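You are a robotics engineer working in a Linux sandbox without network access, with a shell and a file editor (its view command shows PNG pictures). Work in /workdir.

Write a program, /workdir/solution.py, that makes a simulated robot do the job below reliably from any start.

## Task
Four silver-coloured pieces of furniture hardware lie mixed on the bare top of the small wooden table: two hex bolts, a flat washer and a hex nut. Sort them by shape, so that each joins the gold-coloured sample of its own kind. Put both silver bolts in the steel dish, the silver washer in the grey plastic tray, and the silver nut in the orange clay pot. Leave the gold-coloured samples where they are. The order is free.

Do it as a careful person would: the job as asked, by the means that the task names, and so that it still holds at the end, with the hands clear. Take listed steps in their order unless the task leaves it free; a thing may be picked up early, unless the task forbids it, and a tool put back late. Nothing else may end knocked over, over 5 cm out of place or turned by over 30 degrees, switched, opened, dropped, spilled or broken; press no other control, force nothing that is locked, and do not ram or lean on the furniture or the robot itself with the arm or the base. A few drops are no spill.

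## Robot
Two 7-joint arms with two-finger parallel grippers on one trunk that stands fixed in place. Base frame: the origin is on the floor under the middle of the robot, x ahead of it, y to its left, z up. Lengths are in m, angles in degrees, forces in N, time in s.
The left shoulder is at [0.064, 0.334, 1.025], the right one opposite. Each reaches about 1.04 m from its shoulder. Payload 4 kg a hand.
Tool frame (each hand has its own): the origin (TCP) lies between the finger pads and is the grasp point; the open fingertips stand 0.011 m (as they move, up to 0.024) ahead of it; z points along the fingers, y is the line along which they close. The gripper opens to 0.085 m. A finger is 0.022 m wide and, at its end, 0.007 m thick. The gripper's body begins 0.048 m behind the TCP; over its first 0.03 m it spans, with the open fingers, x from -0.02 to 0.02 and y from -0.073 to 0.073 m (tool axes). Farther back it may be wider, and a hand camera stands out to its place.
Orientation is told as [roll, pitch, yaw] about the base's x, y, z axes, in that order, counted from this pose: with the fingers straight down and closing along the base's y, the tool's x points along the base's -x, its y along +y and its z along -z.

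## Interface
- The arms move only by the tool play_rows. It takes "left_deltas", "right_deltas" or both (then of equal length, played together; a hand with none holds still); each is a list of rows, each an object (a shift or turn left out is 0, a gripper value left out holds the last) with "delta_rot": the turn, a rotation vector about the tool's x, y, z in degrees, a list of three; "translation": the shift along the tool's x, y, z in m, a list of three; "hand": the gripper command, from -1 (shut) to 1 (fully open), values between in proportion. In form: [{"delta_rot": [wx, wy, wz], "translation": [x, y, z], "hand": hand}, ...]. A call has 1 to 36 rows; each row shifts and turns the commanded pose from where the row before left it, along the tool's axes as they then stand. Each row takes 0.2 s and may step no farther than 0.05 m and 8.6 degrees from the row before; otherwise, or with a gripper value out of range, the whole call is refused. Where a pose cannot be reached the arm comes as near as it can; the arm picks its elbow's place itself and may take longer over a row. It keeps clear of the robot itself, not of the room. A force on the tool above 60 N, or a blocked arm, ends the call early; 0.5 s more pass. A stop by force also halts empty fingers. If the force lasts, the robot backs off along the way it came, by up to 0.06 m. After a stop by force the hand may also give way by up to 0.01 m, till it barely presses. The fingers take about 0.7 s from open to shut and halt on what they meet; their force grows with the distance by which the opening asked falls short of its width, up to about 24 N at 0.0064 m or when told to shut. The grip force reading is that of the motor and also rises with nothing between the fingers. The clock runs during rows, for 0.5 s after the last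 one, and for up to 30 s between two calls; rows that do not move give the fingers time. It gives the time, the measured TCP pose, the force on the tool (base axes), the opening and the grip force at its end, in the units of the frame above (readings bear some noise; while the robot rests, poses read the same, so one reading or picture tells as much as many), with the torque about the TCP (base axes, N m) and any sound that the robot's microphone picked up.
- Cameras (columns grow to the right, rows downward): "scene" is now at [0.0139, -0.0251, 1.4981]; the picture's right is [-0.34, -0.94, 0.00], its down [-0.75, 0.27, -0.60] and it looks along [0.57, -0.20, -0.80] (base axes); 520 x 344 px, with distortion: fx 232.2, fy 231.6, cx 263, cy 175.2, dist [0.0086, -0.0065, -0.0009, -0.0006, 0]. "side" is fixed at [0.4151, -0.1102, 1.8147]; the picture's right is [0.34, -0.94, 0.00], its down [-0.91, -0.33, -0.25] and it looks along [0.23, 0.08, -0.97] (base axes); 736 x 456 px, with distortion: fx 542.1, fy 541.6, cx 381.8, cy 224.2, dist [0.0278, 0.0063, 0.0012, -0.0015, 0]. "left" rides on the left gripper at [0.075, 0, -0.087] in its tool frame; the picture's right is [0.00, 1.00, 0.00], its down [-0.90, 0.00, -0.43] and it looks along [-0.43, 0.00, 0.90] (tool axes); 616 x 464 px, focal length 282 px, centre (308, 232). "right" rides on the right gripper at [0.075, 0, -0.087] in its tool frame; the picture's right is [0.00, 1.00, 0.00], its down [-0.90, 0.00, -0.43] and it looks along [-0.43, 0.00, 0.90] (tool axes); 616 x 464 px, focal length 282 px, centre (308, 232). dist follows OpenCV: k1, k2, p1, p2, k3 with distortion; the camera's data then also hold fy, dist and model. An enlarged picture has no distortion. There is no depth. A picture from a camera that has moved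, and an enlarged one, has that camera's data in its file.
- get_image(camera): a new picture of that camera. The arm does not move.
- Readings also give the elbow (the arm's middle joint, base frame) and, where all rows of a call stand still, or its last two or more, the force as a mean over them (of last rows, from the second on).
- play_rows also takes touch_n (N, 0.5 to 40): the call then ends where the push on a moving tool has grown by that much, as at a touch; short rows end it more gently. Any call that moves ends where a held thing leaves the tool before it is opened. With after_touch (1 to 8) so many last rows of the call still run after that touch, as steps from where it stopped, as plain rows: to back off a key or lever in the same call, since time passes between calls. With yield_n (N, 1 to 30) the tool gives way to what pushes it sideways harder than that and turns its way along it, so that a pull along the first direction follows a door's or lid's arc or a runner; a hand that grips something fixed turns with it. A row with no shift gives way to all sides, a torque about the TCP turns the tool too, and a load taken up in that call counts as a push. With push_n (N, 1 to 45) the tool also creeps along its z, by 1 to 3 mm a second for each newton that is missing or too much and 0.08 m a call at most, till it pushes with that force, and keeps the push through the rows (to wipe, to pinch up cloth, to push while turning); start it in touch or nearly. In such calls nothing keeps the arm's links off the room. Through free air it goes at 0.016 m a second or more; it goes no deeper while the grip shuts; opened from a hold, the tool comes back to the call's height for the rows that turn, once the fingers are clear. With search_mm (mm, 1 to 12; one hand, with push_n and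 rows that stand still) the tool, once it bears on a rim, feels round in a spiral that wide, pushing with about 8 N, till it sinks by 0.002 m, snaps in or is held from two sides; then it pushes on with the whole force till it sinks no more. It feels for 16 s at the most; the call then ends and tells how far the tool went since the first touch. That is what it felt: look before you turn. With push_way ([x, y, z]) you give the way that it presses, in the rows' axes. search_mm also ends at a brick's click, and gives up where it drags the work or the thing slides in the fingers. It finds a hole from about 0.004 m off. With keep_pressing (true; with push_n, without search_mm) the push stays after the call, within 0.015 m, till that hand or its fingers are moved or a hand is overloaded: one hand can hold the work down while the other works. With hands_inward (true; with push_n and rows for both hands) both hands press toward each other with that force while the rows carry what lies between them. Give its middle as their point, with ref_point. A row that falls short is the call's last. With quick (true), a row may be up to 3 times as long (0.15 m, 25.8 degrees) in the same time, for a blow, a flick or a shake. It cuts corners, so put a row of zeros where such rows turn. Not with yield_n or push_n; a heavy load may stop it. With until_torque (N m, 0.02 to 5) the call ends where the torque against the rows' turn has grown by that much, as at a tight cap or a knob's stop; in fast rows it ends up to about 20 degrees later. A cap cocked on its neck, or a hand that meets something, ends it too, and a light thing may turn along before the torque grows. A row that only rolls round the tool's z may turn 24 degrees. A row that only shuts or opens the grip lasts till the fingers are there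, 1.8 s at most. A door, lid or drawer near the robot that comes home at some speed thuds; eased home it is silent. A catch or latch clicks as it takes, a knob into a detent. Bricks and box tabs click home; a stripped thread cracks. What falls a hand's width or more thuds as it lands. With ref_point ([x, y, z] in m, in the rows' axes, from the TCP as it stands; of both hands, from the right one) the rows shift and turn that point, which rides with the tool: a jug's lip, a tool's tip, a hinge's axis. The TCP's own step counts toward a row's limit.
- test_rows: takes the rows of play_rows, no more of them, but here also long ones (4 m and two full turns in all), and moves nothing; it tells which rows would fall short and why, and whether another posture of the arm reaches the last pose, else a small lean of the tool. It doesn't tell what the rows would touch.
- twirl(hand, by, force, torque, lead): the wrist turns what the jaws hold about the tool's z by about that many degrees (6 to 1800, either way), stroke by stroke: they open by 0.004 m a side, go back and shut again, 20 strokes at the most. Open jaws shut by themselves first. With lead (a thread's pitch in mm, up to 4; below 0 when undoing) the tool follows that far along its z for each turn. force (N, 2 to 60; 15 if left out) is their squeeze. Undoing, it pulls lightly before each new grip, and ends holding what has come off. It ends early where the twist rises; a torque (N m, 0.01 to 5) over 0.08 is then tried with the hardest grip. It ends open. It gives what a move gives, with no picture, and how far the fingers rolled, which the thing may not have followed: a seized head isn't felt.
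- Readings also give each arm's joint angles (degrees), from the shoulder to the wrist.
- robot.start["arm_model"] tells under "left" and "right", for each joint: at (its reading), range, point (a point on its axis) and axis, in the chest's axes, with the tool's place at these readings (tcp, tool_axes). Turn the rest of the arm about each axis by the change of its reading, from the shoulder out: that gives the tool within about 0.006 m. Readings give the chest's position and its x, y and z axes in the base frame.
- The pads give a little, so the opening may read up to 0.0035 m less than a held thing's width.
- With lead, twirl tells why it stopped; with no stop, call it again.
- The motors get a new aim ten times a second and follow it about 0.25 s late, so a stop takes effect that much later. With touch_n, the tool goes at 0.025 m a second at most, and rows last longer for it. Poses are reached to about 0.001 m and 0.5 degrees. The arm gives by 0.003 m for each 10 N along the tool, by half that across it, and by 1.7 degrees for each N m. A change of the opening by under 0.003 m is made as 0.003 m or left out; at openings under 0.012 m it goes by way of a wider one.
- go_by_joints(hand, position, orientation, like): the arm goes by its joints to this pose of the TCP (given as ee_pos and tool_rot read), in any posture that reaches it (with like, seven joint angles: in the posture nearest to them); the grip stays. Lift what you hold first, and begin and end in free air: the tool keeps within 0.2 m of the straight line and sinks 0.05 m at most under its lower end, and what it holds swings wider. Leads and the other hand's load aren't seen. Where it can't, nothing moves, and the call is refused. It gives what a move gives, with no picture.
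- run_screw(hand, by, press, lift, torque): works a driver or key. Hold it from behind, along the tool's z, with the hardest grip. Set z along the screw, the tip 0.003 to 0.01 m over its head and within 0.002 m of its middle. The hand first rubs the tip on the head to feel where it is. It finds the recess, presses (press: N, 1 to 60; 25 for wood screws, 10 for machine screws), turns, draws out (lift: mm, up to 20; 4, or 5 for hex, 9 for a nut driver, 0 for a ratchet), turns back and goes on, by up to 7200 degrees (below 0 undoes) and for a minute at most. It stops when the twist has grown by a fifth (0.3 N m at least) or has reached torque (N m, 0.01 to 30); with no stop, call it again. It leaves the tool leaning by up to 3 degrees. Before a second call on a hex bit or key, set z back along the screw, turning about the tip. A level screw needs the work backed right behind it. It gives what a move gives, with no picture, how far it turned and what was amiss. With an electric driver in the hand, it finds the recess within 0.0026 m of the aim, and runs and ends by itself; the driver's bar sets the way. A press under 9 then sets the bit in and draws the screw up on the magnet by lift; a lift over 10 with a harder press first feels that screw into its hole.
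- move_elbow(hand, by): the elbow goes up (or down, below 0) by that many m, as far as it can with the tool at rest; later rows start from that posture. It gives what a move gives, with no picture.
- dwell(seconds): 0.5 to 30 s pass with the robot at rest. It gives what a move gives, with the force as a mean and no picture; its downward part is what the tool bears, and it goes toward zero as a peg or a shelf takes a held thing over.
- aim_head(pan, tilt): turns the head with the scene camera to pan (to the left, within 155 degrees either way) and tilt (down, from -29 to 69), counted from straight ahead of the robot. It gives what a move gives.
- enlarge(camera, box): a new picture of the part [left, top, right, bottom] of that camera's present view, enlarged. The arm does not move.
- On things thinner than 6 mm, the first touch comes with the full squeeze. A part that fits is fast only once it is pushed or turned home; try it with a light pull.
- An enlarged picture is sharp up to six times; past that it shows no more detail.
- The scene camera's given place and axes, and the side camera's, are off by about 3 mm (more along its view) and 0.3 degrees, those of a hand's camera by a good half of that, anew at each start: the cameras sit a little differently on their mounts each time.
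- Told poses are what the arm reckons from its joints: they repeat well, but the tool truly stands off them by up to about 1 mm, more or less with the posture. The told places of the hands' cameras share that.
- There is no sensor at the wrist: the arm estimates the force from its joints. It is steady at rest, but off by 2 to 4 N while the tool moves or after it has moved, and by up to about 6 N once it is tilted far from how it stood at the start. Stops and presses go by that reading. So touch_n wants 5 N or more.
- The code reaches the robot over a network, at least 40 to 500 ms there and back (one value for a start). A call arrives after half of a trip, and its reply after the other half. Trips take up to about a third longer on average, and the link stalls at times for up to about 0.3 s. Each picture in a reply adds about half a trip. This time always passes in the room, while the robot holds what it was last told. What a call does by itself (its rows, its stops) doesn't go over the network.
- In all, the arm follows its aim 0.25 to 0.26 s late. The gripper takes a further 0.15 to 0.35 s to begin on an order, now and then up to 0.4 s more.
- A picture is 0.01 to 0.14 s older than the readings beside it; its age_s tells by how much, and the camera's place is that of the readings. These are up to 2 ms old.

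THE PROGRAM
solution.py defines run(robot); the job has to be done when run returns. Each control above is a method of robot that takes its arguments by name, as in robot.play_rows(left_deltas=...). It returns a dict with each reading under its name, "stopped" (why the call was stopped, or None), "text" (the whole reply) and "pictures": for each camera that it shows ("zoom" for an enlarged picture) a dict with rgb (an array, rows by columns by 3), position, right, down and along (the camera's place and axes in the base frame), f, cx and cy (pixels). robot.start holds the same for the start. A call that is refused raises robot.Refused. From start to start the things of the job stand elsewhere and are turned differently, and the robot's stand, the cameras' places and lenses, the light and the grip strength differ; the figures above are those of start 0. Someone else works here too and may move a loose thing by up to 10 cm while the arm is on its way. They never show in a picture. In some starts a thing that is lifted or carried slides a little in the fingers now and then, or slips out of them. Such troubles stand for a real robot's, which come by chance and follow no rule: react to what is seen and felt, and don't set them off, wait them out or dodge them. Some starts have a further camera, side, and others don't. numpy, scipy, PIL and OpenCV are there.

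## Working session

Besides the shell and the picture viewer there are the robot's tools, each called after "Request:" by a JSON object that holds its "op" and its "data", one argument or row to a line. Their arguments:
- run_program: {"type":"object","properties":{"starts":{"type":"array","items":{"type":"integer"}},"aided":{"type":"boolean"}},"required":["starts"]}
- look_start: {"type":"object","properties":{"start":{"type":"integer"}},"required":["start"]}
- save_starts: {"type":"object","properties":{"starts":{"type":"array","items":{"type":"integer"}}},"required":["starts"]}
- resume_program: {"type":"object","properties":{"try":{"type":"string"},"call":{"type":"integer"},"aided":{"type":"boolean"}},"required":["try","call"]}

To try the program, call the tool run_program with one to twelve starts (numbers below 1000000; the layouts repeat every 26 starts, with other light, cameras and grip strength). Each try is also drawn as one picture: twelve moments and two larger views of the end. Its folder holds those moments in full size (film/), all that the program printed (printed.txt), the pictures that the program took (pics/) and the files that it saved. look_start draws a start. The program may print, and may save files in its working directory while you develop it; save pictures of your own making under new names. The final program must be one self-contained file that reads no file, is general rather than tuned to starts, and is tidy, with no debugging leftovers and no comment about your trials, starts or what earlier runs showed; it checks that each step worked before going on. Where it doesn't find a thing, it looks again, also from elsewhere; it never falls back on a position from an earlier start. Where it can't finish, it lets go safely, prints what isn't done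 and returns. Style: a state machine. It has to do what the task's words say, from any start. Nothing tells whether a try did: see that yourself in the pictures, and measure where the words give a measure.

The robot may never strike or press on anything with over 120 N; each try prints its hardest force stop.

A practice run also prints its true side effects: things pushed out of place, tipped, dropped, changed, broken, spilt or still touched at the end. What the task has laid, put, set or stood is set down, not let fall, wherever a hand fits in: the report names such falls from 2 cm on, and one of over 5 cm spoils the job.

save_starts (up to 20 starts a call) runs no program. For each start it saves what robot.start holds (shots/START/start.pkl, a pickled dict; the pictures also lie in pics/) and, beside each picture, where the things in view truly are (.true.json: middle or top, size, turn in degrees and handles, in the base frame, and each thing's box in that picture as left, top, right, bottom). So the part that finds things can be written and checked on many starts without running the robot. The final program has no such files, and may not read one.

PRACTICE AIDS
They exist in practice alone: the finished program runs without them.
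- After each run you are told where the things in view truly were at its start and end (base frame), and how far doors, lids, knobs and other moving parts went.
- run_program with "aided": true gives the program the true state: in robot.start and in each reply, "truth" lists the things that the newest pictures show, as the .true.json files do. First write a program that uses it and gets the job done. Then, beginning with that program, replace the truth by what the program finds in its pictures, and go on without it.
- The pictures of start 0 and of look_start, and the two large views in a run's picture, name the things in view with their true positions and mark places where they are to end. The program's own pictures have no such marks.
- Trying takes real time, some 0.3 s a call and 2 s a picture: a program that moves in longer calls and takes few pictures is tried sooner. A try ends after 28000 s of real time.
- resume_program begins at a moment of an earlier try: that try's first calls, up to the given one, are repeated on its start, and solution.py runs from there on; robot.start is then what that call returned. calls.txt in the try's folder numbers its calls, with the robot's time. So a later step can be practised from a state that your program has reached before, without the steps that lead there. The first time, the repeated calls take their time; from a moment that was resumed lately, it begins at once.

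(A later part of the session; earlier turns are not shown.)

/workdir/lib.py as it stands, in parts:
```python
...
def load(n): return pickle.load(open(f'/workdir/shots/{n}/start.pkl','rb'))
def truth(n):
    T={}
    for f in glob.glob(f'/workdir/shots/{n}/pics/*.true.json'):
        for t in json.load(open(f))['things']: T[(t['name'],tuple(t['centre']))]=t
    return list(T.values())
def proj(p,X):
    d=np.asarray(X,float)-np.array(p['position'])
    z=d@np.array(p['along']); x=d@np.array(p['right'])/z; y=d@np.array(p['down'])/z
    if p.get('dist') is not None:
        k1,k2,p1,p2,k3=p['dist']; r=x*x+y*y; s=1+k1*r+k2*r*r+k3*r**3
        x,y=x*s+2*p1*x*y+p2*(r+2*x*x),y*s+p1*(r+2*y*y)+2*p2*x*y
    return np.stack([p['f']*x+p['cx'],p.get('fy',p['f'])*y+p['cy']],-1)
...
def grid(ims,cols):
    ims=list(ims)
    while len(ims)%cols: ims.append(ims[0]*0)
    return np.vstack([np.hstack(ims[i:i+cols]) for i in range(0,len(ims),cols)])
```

View /workdir/v/m3.png

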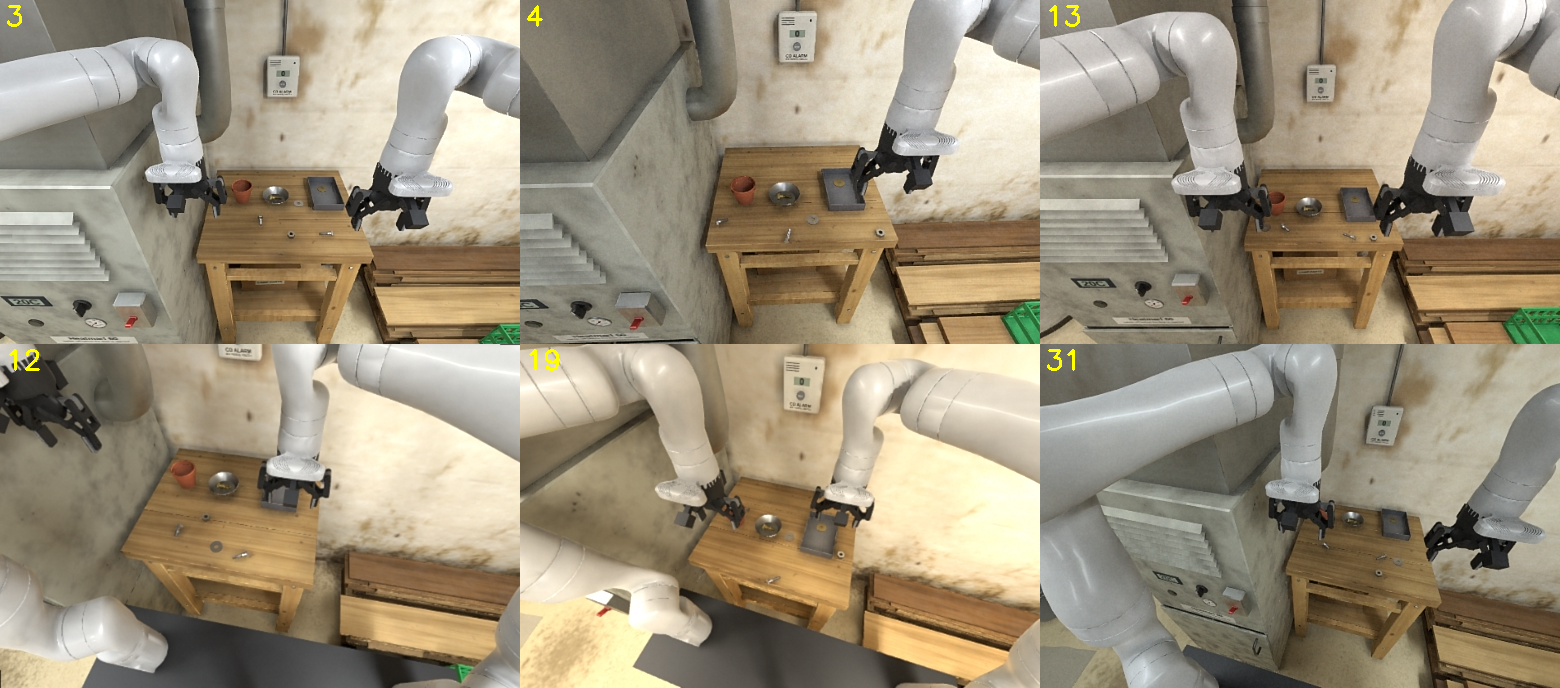

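View /workdir/v/o.png

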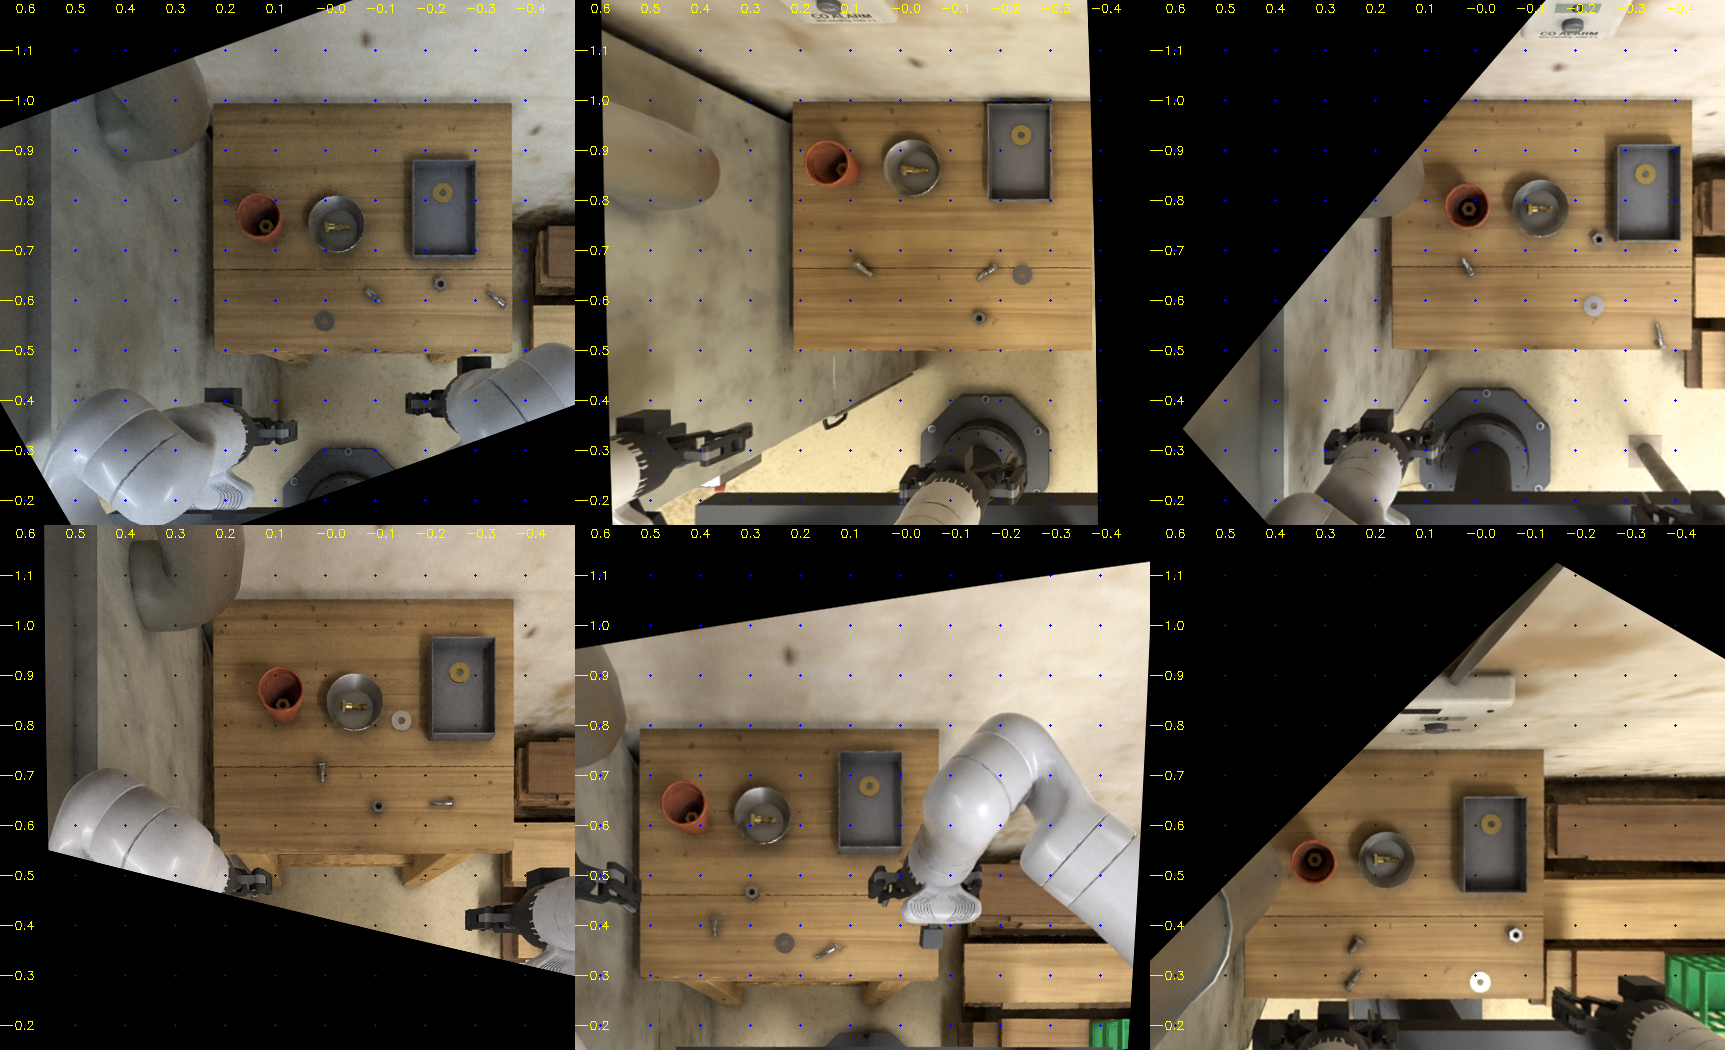

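```bash
cd /workdir
cat > room.py <<'E'
from lib import *
import sys
def line(im,p,a,b,c):
    P=np.linspace(a,b,60); d=(P-p['position'])@p['along']; P=P[d>0.1]
    if len(P)<2: return
    uv=proj(p,P); uv=uv[(np.abs(uv-400)<800).all(1)]
    if len(uv)>1: cv2.polylines(im,[np.int32(uv*16)],False,c,1,cv2.LINE_AA,4)
def box(im,p,lo,hi,c):
    import itertools
    for k in range(3):
        for s in itertools.product([0,1],repeat=3):
            if s[k]: continue
            a=np.where(s,hi,lo).astype(float);b=a.copy();b[k]=hi[k];line(im,p,a,b,c)
def cyl(im,p,cx,cy,r,zs,c):
    t=np.linspace(0,6.3,40)
    for z in zs:
        P=np.stack([cx+r*np.cos(t),cy+r*np.sin(t),z+0*t],1)
        if (((P-p['position'])@p['along'])>.1).all():
            uv=proj(p,P)
            if (abs(uv)<1200).all(): cv2.polylines(im,[np.int32(uv*16)],False,c,1,cv2.LINE_AA,4)
ims=[]
for n,cam in [(0,'side'),(5,'side'),(14,'side'),(22,'side'),(24,'side'),(4,'scene')]:
    p=load(n)['pictures'][cam]; im=p['rgb'][:,:,::-1].copy()
    box(im,p,[.32,.24,0],[1.02,.9,1.2],(0,255,255))
    box(im,p,[.97,-.14,1.17],[1.02,-.02,1.33],(0,255,0))
    cyl(im,p,.82,.16,.05,np.arange(1.05,1.5,.1),(0,0,255))
    ims.append(cv2.resize(im,(736,456)))
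cv2.imwrite('v/o.png',grid(ims,2))
E
python3 room.py
```

```text
(no output)
```

View /workdir/v/o.png

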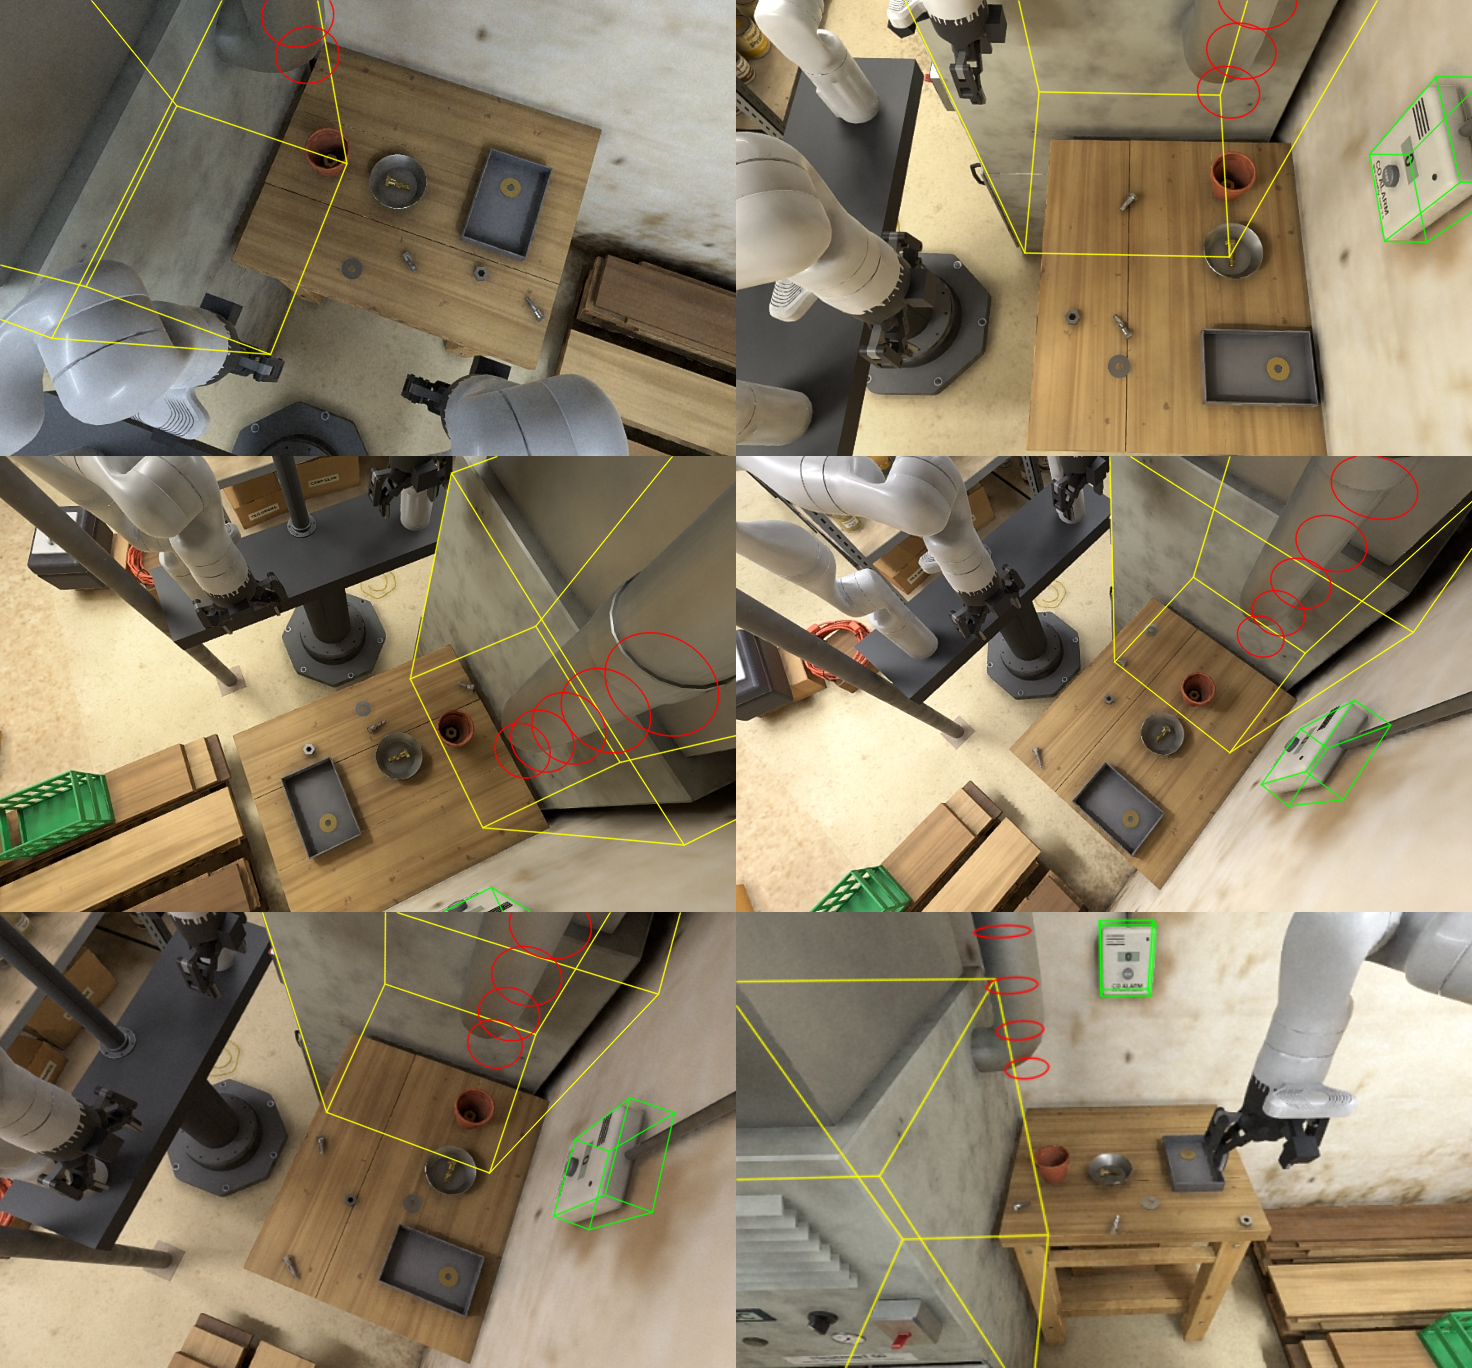

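```bash
cd /workdir
cat > solution.py <<'E'
import numpy as np, pickle, time
from scipy.spatial.transform import Rotation as Rot
R0=np.diag([-1.,1,-1])
def run(robot):
    S=dict(last=robot.start); pics={}
    def pose(h):
        r=S['last']; return np.array(r[h+'_ee_pos']),Rot.from_euler('xyz',r[h+'_tool_rot'],degrees=True).as_matrix()@R0
    def move(h,p,e=(0,0,0),hand=None,show=False,**kw):
        p0,Ra=pose(h); R=Rot.from_euler('xyz',e,degrees=True).as_matrix()@R0
        w=Rot.from_matrix(Ra.T@R).as_rotvec(); d=np.array(p)-p0
        n=int(max(1,np.ceil(np.linalg.norm(d)/.03),np.ceil(np.degrees(np.linalg.norm(w))/8)))
        rows=[]
        for i in range(n):
            Ri=Ra@Rot.from_rotvec(w*i/n).as_matrix()
            row=dict(translation=(Ri.T@d/n).tolist(),delta_rot=np.degrees(w/n).tolist())
            if hand is not None: row['hand']=hand
            rows.append(row)
        if show: print('TEST',robot.test_rows(**{h+'_deltas':rows}))
        t=time.time()
        r=robot.play_rows(**{h+'_deltas':rows},**kw); S['last']=r
        print('goal',p,e,'->',r[h+'_ee_pos'],r[h+'_tool_rot'],r[h+'_joint angles'],r[h+'_elbow'],r[h+'_ft_force'],r[h+'_opening'],r['stopped'],list(r['pictures']),r['t'],round(time.time()-t,2))
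        if show: print(r['text'],list(r))
    def pic(name,cam,box=None):
        t=time.time()
        r=robot.get_image(camera=cam) if box is None else robot.enlarge(camera=cam,box=box)
        p=list(r['pictures'].values())[0]; pics[name]=p
        print(name,list(r),p['rgb'].shape,p['f'],p['cx'],p['cy'],round(time.time()-t,2))
    move('right',[.6,-.15,1.1],(0,0,0),show=True); pic('a','right'); pic('a2','right',[154,40,462,272])
    move('right',[.6,-.08,1.1],(0,-25,0)); pic('b','right')
    move('right',[.68,-.08,1.1],(0,-25,0)); pic('c','right'); pic('c2','right',[100,0,516,300])
    for k,(x,y) in dict(bolt=(.605,-.347),nut=(.634,-.235),bolt2=(.61,-.102),washer=(.562,-.003)).items():
        move('right',[x,y,.92],(0,0,0),hand=.3); pic(k,'right'); pic(k+'z','right',[248,140,368,260])
    move('right',[.747,-.03,.95],(0,-20,20),hand=1); pic('dish','right'); pic('dishz','right',[200,40,416,256])
    move('right',[.74,.09,.97],(0,-25,30),hand=1); pic('pot','right'); pic('potz','right',[200,20,416,236])
    move('right',[.77,-.24,.97],(0,-20,0),hand=1); pic('tray','right')
    # look at the right hand with the left one
    move('right',[.55,-.2,1.0],(0,0,90),hand=-.43)
    move('left',[.45,.02,1.08],(0,-65,-70),hand=1)
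    pic('g1','left'); pic('g1s','scene')
    move('right',[.55,-.2,1.0],(0,0,0),hand=-.43); pic('g2','left'); pic('g2s','scene')
    move('right',[.55,-.2,1.0],(0,0,-60),hand=1,show=True); pic('g3','left'); pic('g3s','scene')
    pickle.dump(pics,open('pics.pkl','wb'))
E
```

```text
(no output)
```

Request:
{"op": "run_program", "data": {
  "starts": [0],
  "aided": true
}}

```text
start 0: the program ran to its end; ended at 41 s after 40 calls; force stops 0; side effects: none; picture: runs/003_start0/film.png
truly, at the start (base frame, m): hex bolt middle [0.61, -0.102, 0.81], turned -129.0 degrees; steel parts dish middle [0.747, -0.03, 0.816], turned -90.0 degrees; hex bolt middle [0.605, -0.347, 0.808], turned 51.0 degrees; flat washer middle [0.562, -0.003, 0.801], turned 48.0 degrees; mini paint tray middle [0.777, -0.24, 0.817], turned -90.0 degrees; hex nut middle [0.634, -0.235, 0.806], turned 110.0 degrees; clay pot middle [0.747, 0.11, 0.839], turned -90.0 degrees; furnace service switch middle [0.262, 0.315, 0.865], turned to 25.0 degrees (shut -25.0, open 25.0)
truly, at the end (base frame, m): hex bolt middle [0.61, -0.102, 0.81], turned -129.0 degrees; steel parts dish middle [0.747, -0.03, 0.816], turned -90.0 degrees; hex bolt middle [0.605, -0.347, 0.808], turned 51.0 degrees; flat washer middle [0.562, -0.003, 0.801], turned 48.0 degrees; mini paint tray middle [0.777, -0.24, 0.817], turned -90.0 degrees; hex nut middle [0.634, -0.235, 0.806], turned 110.0 degrees; clay pot middle [0.747, 0.11, 0.839], turned -90.0 degrees; hex bolt middle [0.747, -0.03, 0.814], turned -90.0 degrees; flat washer middle [0.817, -0.24, 0.804], turned -90.0 degrees; furnace service switch middle [0.262, 0.315, 0.865], turned to 25.0 degrees (shut -25.0, open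 25.0); hex nut middle [0.747, 0.11, 0.811], turned -90.0 degrees
truly, parts that move: furnace service switch turns from -25 (shut) to 25 (open) degrees: 25 at the start, 25 to 25 on the way, 25 at the end; gas alarm test key slides from 0 (shut) to 4 (open) mm: -0 at the start, -0 to -0 on the way, -0 at the end
'clay pot', 'centre': [0.747, 0.11, 0.839], 'size': [0.086, 0.086, 0.078], 'yaw': -90.0, 'tilt': 0, 'foot_top_z': [0.8, 0.878]}, {'name': 'hex bolt', 'centre': [0.747, -0.03, 0.814], 'size': [0.051, 0.022, 0.02], 'yaw': -90.0, 'tilt': 0, 'foot_top_z': [0.804, 0.824]}, {'name': 'flat washer', 'centre': [0.817, -0.24, 0.804], 'size': [0.04, 0.038, 0.003], 'yaw': -90.0, 'tilt': 0, 'foot_top_z': [0.803, 0.806]}, {'name': 'furnace service switch', 'centre': [0.262, 0.315, 0.865], 'handles': [[0.254, 0.315, 0.869]], 'moves': 'turns', 'axis': [0.0, 1.0, 0.0], 'pivot': [0.274, 0.315, 0.86], 'now': 25.0, 'shut_open': [-25.0, 25.0]}, {'name': 'hex nut', 'centre': [0.747, 0.11, 0.811], 'size': [0.028, 0.024, 0.013], 'yaw': -90.0, 'tilt': 0, 'foot_top_z': [0.805, 0.818]}], 'pictures': {}}
goal [0.55, -0.2, 1.0] (0, 0, -60) -> [0.5509, -0.1998, 0.9999] [-0.1, 0.0, -59.7] [-19.9, 51.8, -81.1, 74.6, 51.0, 92.7, 67.8] [0.3639, -0.451, 1.2899] [-1.9, 3.6, 1.7] 0.0851 None [] 40.2 2.66
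t: 40.2
left_ee_pos: [0.4282, 0.0318, 1.099]
left_tool_rot: [-8.3, -48.3, -45.8]
left_ft_force: [0.5, -0.7, -1.5]
left_torque: [0.04, 0.14, 0.13]
left_opening: 0.0851
left_finger_force: 0.1
left_joint angles: [-43.0, 44.3, -112.5, 118.0, 68.9, 41.8, 133.6]
left_elbow: [0.2619, 0.5381, 1.3301]
right_ee_pos: [0.5509, -0.1998, 0.9999]
right_tool_rot: [-0.1, 0.0, -59.7]
right_ft_force: [-1.9, 3.6, 1.7]
right_torque: [-0.52, -0.3, 0.01]
right_opening: 0.0851
right_finger_force: 0.0
right_joint angles: [-19.9, 51.8, -81.1, 74.6, 51.0, 92.7, 67.8]
right_elbow: [0.3639, -0.451, 1.2899]
right joints allow a turn about the tool's z of: [280.0, -120.0]
chest position: [0.0001, -0.0, 1.025]
chest axes: [[1.0, 0.0, 0.0], [0.0, 1.0, 0.0], [0.0, 0.0, 1.0]]
head pan, tilt: [-19.7, 52.9]
hardest press of base, trunk or arm so far: 64 N
stops so far: 1 ['stopped', 'text', 't', 'left_ee_pos', 'left_tool_rot', 'left_ft_force', 'left_torque', 'left_opening', 'left_finger_force', 'left_joint angles', 'left_elbow', 'right_ee_pos', 'right_tool_rot', 'right_ft_force', 'right_torque', 'right_opening', 'right_finger_force', 'right_joint angles', 'right_elbow', "right joints allow a turn about the tool's z of", 'chest position', 'chest axes', 'head pan, tilt', 'hardest press of base, trunk or arm so far', 'stops so far', 'truth', 'pictures']
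g3 ['stopped', 'text', 'taken', 'truth', 'pictures'] (464, 616, 3) 282.4 308.0 232.0 0.66
g3s ['stopped', 'text', 'taken', 'truth', 'pictures'] (344, 520, 3) 232.2 263.0 175.2 0.66
```

```bash
cd /workdir; ls runs runs/003_start0; grep -v '^left\|^right_\|^chest\|^head' runs/003_start0/printed.txt | cut -c1-420 | sed "s/\['stopped', 'text', 'taken', 'truth', 'pictures'\]//"; head -5 runs/003_start0/calls.txt | cut -c1-300
```

```text
runs:
003_start0

runs/003_start0:
calls.txt
film
film.png
pics
pics.pkl
printed.txt
solution.py
TEST {'stopped': None, 'text': 'every row is in reach', 'every row is in reach': '', 'truth': [{'name': 'hex bolt', 'centre': [0.61, -0.102, 0.81], 'size': [0.042, 0.022, 0.02], 'yaw': -129.0, 'tilt': 0, 'foot_top_z': [0.8, 0.82]}, {'name': 'steel parts dish', 'centre': [0.747, -0.03, 0.816], 'size': [0.11, 0.107, 0.031], 'yaw': -90.0, 'tilt': 0, 'foot_top_z': [0.8, 0.831]}, {'name': 'hex bolt', 'centre': [0.605, -0.
goal [0.6, -0.15, 1.1] (0, 0, 0) -> [0.5992, -0.1494, 1.0998] [0.0, 0.2, 0.0] [2.2, 45.0, -52.5, 40.8, 35.3, 104.9, 145.3] [0.354, -0.3262, 1.3259] [0.1, 0.7, 1.1] 0.0851 None [] 2.4 3.0
t: 2.4
right joints allow a turn about the tool's z of: [340.0, -30.0]
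a  (464, 616, 3) 282.4 308.0 232.0 0.66
a2 ['stopped', 'text', '2.00 times; it has an f, cx and cy of its own', 'truth', 'pictures'] (464, 616, 3) 564.8 308.0 384.0 0.71
goal [0.6, -0.08, 1.1] (0, -25, 0) -> [0.6002, -0.0807, 1.1001] [-0.1, -25.4, 0.0] [2.8, 31.2, -51.5, 71.4, 44.3, 72.6, 125.8] [0.2739, -0.327, 1.3871] [-0.9, 0.0, 0.4] 0.0851 None [] 4.6 2.19
b  (464, 616, 3) 282.4 308.0 232.0 0.67
goal [0.68, -0.08, 1.1] (0, -25, 0) -> [0.6801, -0.0797, 1.0988] [0.0, -24.9, 0.0] [6.7, 41.4, -50.1, 53.6, 48.4, 78.4, 133.9] [0.3338, -0.305, 1.3441] [-1.6, 1.4, 0.0] 0.0851 None [] 6.3 2.04
c  (464, 616, 3) 282.4 308.0 232.0 0.84
c2 ['stopped', 'text', '1.48 times; it has an f, cx and cy of its own', 'truth', 'pictures'] (464, 616, 3) 418.2 308.0 343.5 0.73
goal [0.605, -0.347, 0.92] (0, 0, 0) -> [0.6052, -0.3467, 0.9213] [0.2, -0.1, 0.2] [-28.1, 48.7, -53.9, 74.7, 38.7, 75.2, 154.8] [0.3319, -0.4839, 1.3059] [-1.1, 2.4, 2.4] 0.0552 None [] 10.0 4.19
bolt  (464, 616, 3) 282.4 308.0 232.0 0.68
boltz ['stopped', 'text', '3.87 times; it has an f, cx and cy of its own', 'truth', 'pictures'] (464, 616, 3) 1092.0 308.0 355.7 0.66
goal [0.634, -0.235, 0.92] (0, 0, 0) -> [0.6349, -0.235, 0.9185] [-0.1, 0.1, 0.0] [-12.5, 52.3, -50.9, 65.1, 38.8, 78.9, 146.6] [0.3808, -0.409, 1.286] [1.3, 1.5, 0.9] 0.0552 None [] 12.1 2.13
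nut  (464, 616, 3) 282.4 308.0 232.0 0.74
nutz ['stopped', 'text', '3.87 times; it has an f, cx and cy of its own', 'truth', 'pictures'] (464, 616, 3) 1092.0 308.0 355.7 0.7
goal [0.61, -0.102, 0.92] (0, 0, 0) -> [0.6097, -0.1022, 0.9206] [-0.3, 0.1, -0.1] [2.6, 53.2, -48.9, 61.3, 37.9, 80.4, 135.1] [0.394, -0.3218, 1.2811] [-1.3, 0.7, -3.0] 0.0552 None [] 14.3 2.21
bolt2  (464, 616, 3) 282.4 308.0 232.0 0.63
bolt2z ['stopped', 'text', '3.87 times; it has an f, cx and cy of its own', 'truth', 'pictures'] (464, 616, 3) 1092.0 308.0 355.7 0.58
goal [0.562, -0.003, 0.92] (0, 0, 0) -> [0.5626, -0.0033, 0.9198] [0.1, 0.0, -0.1] [13.0, 53.6, -49.1, 60.7, 38.1, 80.2, 124.9] [0.3889, -0.2619, 1.278] [-0.2, 1.1, 2.0] 0.0552 None [] 16.4 1.96
washer  (464, 616, 3) 282.4 308.0 232.0 0.63
washerz ['stopped', 'text', '3.87 times; it has an f, cx and cy of its own', 'truth', 'pictures'] (464, 616, 3) 1092.0 308.0 355.7 0.63
goal [0.747, -0.03, 0.95] (0, -20, 20) -> [0.746, -0.0288, 0.9499] [0.3, -20.0, 19.8] [9.4, 59.2, -49.5, 44.4, 48.2, 70.0, 156.9] [0.415, -0.2789, 1.245] [0.4, 2.0, -0.6] 0.0851 None [] 19.1 2.75
dish  (464, 616, 3) 282.4 308.0 232.0 0.78
dishz ['stopped', 'text', '2.15 times; it has an f, cx and cy of its own', 'truth', 'pictures'] (464, 616, 3) 606.7 308.0 412.4 0.65
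goal [0.74, 0.09, 0.97] (0, -25, 30) -> [0.74, 0.0895, 0.97] [-0.4, -24.8, 30.2] [21.6, 63.3, -50.5, 31.2, 50.9, 71.4, 164.0] [0.4099, -0.2001, 1.2178] [-0.2, 2.2, 0.6] 0.0851 None [] 21.4 1.98
pot  (464, 616, 3) 282.4 308.0 232.0 0.59
potz ['stopped', 'text', '2.15 times; it has an f, cx and cy of its own', 'truth', 'pictures'] (464, 616, 3) 606.7 308.0 455.4 0.63
goal [0.77, -0.24, 0.97] (0, -20, 0) -> [0.7701, -0.2407, 0.9685] [0.3, -19.9, -0.1] [-9.3, 53.2, -47.6, 53.7, 45.8, 67.7, 150.4] [0.3881, -0.391, 1.2811] [0.1, 1.1, 0.4] 0.0851 None [] 25.0 3.62
tray  (464, 616, 3) 282.4 308.0 232.0 0.74
goal [0.55, -0.2, 1.0] (0, 0, 90) -> [0.6554, -0.2195, 0.9846] [-4.2, -9.6, 47.7] [-17.1, 76.0, -115.6, 67.1, 91.7, 109.5, 175.5] [0.445, -0.464, 1.1321] [1.2, 2.0, 2.1] 0.024 None [] 27.9 3.36
goal [0.45, 0.02, 1.08] (0, -65, -70) -> [0.428, 0.0319, 1.099] [-8.3, -48.4, -45.9] [-43.1, 44.3, -112.5, 118.1, 68.9, 41.7, 133.6] [0.2619, 0.5381, 1.3301] [0.3, -0.7, -1.6] 0.0851 stopped in row 11 (left hand): the arm was blocked (upper arm on something outside); the commanded pose is now the measured one [] 34.4 7.65
g1  (464, 616, 3) 282.4 308.0 232.0 1.19
g1s  (344, 520, 3) 232.2 263.0 175.2 0.84
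goal [0.55, -0.2, 1.0] (0, 0, 0) -> [0.5491, -0.2, 0.9998] [0.0, -0.1, -0.3] [-20.3, 58.2, -92.1, 75.1, 59.5, 99.4, 121.6] [0.388, -0.464, 1.2519] [-0.7, 2.1, 0.3] 0.024 None [] 37.1 2.77
g2  (464, 616, 3) 282.4 308.0 232.0 0.67
g2s  (344, 520, 3) 232.2 263.0 175.2 0.87
TEST {'stopped': None, 'text': 'every row is in reach', 'every row is in reach': '', 'truth': [{'name': 'hex bolt', 'centre': [0.61, -0.102, 0.81], 'size': [0.042, 0.022, 0.02], 'yaw': -129.0, 'tilt': 0, 'foot_top_z': [0.8, 0.82]}, {'name': 'steel parts dish', 'centre': [0.747, -0.03, 0.816], 'size': [0.11, 0.107, 0.031], 'yaw': -90.0, 'tilt': 0, 'foot_top_z': [0.8, 0.831]}, {'name': 'hex bolt', 'centre': [0.605, -0.
goal [0.55, -0.2, 1.0] (0, 0, -60) -> [0.5509, -0.1998, 0.9999] [-0.1, 0.0, -59.7] [-19.9, 51.8, -81.1, 74.6, 51.0, 92.7, 67.8] [0.3639, -0.451, 1.2899] [-1.9, 3.6, 1.7] 0.0851 None [] 40.2 2.66
t: 40.2
right joints allow a turn about the tool's z of: [280.0, -120.0]
hardest press of base, trunk or arm so far: 64 N
stops so far: 1 ['stopped', 'text', 't', 'left_ee_pos', 'left_tool_rot', 'left_ft_force', 'left_torque', 'left_opening', 'left_finger_force', 'left_joint angles', 'left_elbow', 'right_ee_pos', 'right_tool_rot', 'right_ft_force', 'right_torque', 'right_opening', 'right_finger_force', 'right_joint angles', 'right_elbow', "right joints allow a turn about the tool's z of", 'chest position', 'chest axes', 'head pan, tilt'
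g3  (464, 616, 3) 282.4 308.0 232.0 0.66
g3s  (344, 520, 3) 232.2 263.0 175.2 0.66
1 0.1 s test_rows
2 2.4 s play_rows
3 2.6 s get_image
4 2.9 s enlarge
5 4.6 s play_rows
```

View /workdir/runs/003_start0/film.png

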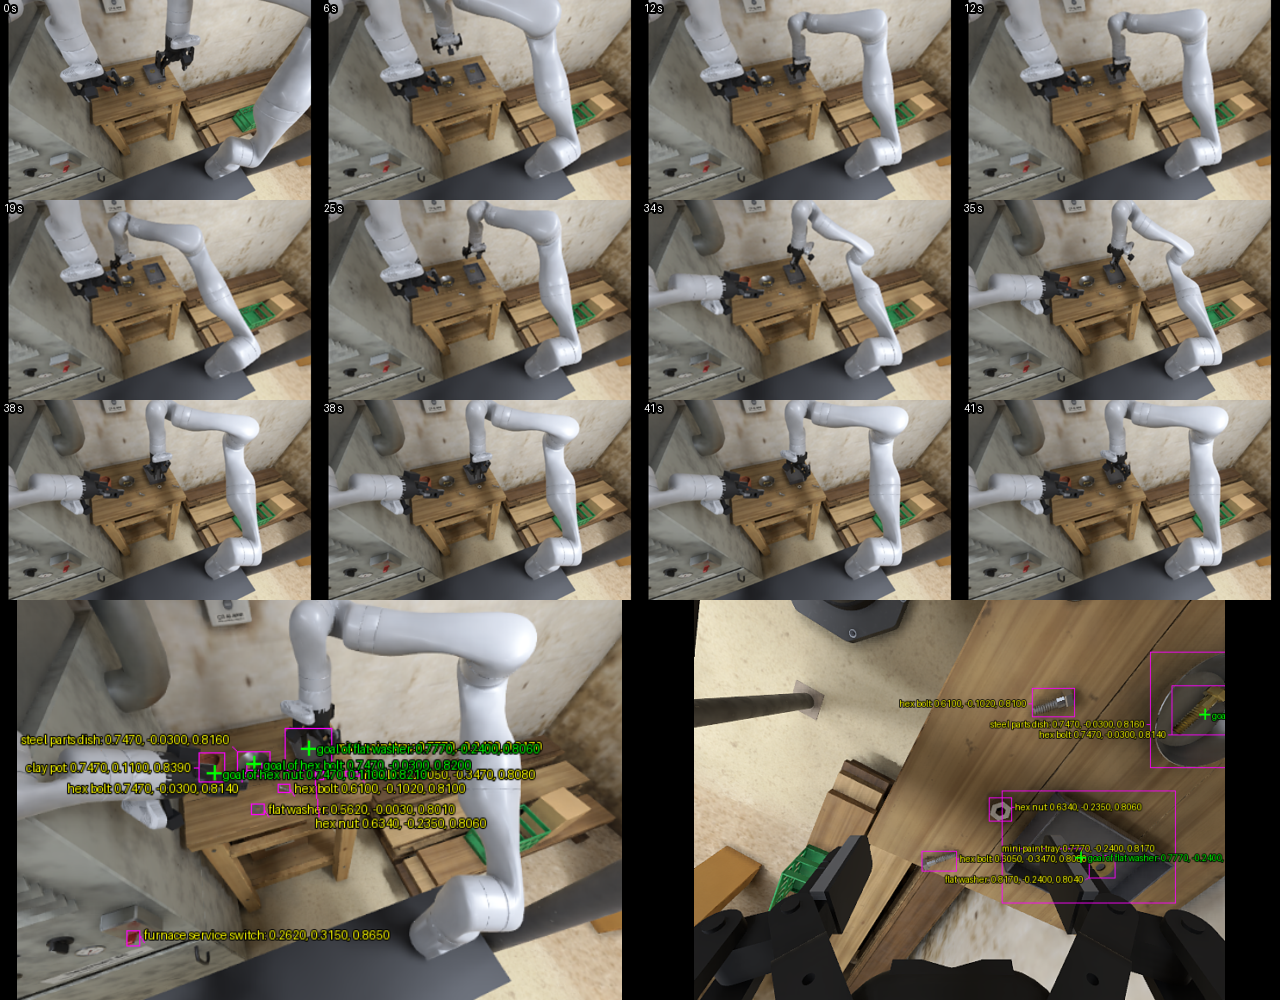

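```bash
cd /workdir
python3 - <<'E'
from lib import *
P=pickle.load(open('runs/003_start0/pics.pkl','rb'))
cv2.imwrite('v/o.png',grid([P[k]['rgb'][:,:,::-1] for k in 'a b c bolt boltz nutz bolt2z washerz tray dishz pot potz'.split()],3))
cv2.imwrite('v/o2.png',grid([P[k]['rgb'][:,:,::-1] for k in 'g1 g2 g3'.split()],3))
E
```

```text
(no output)
```

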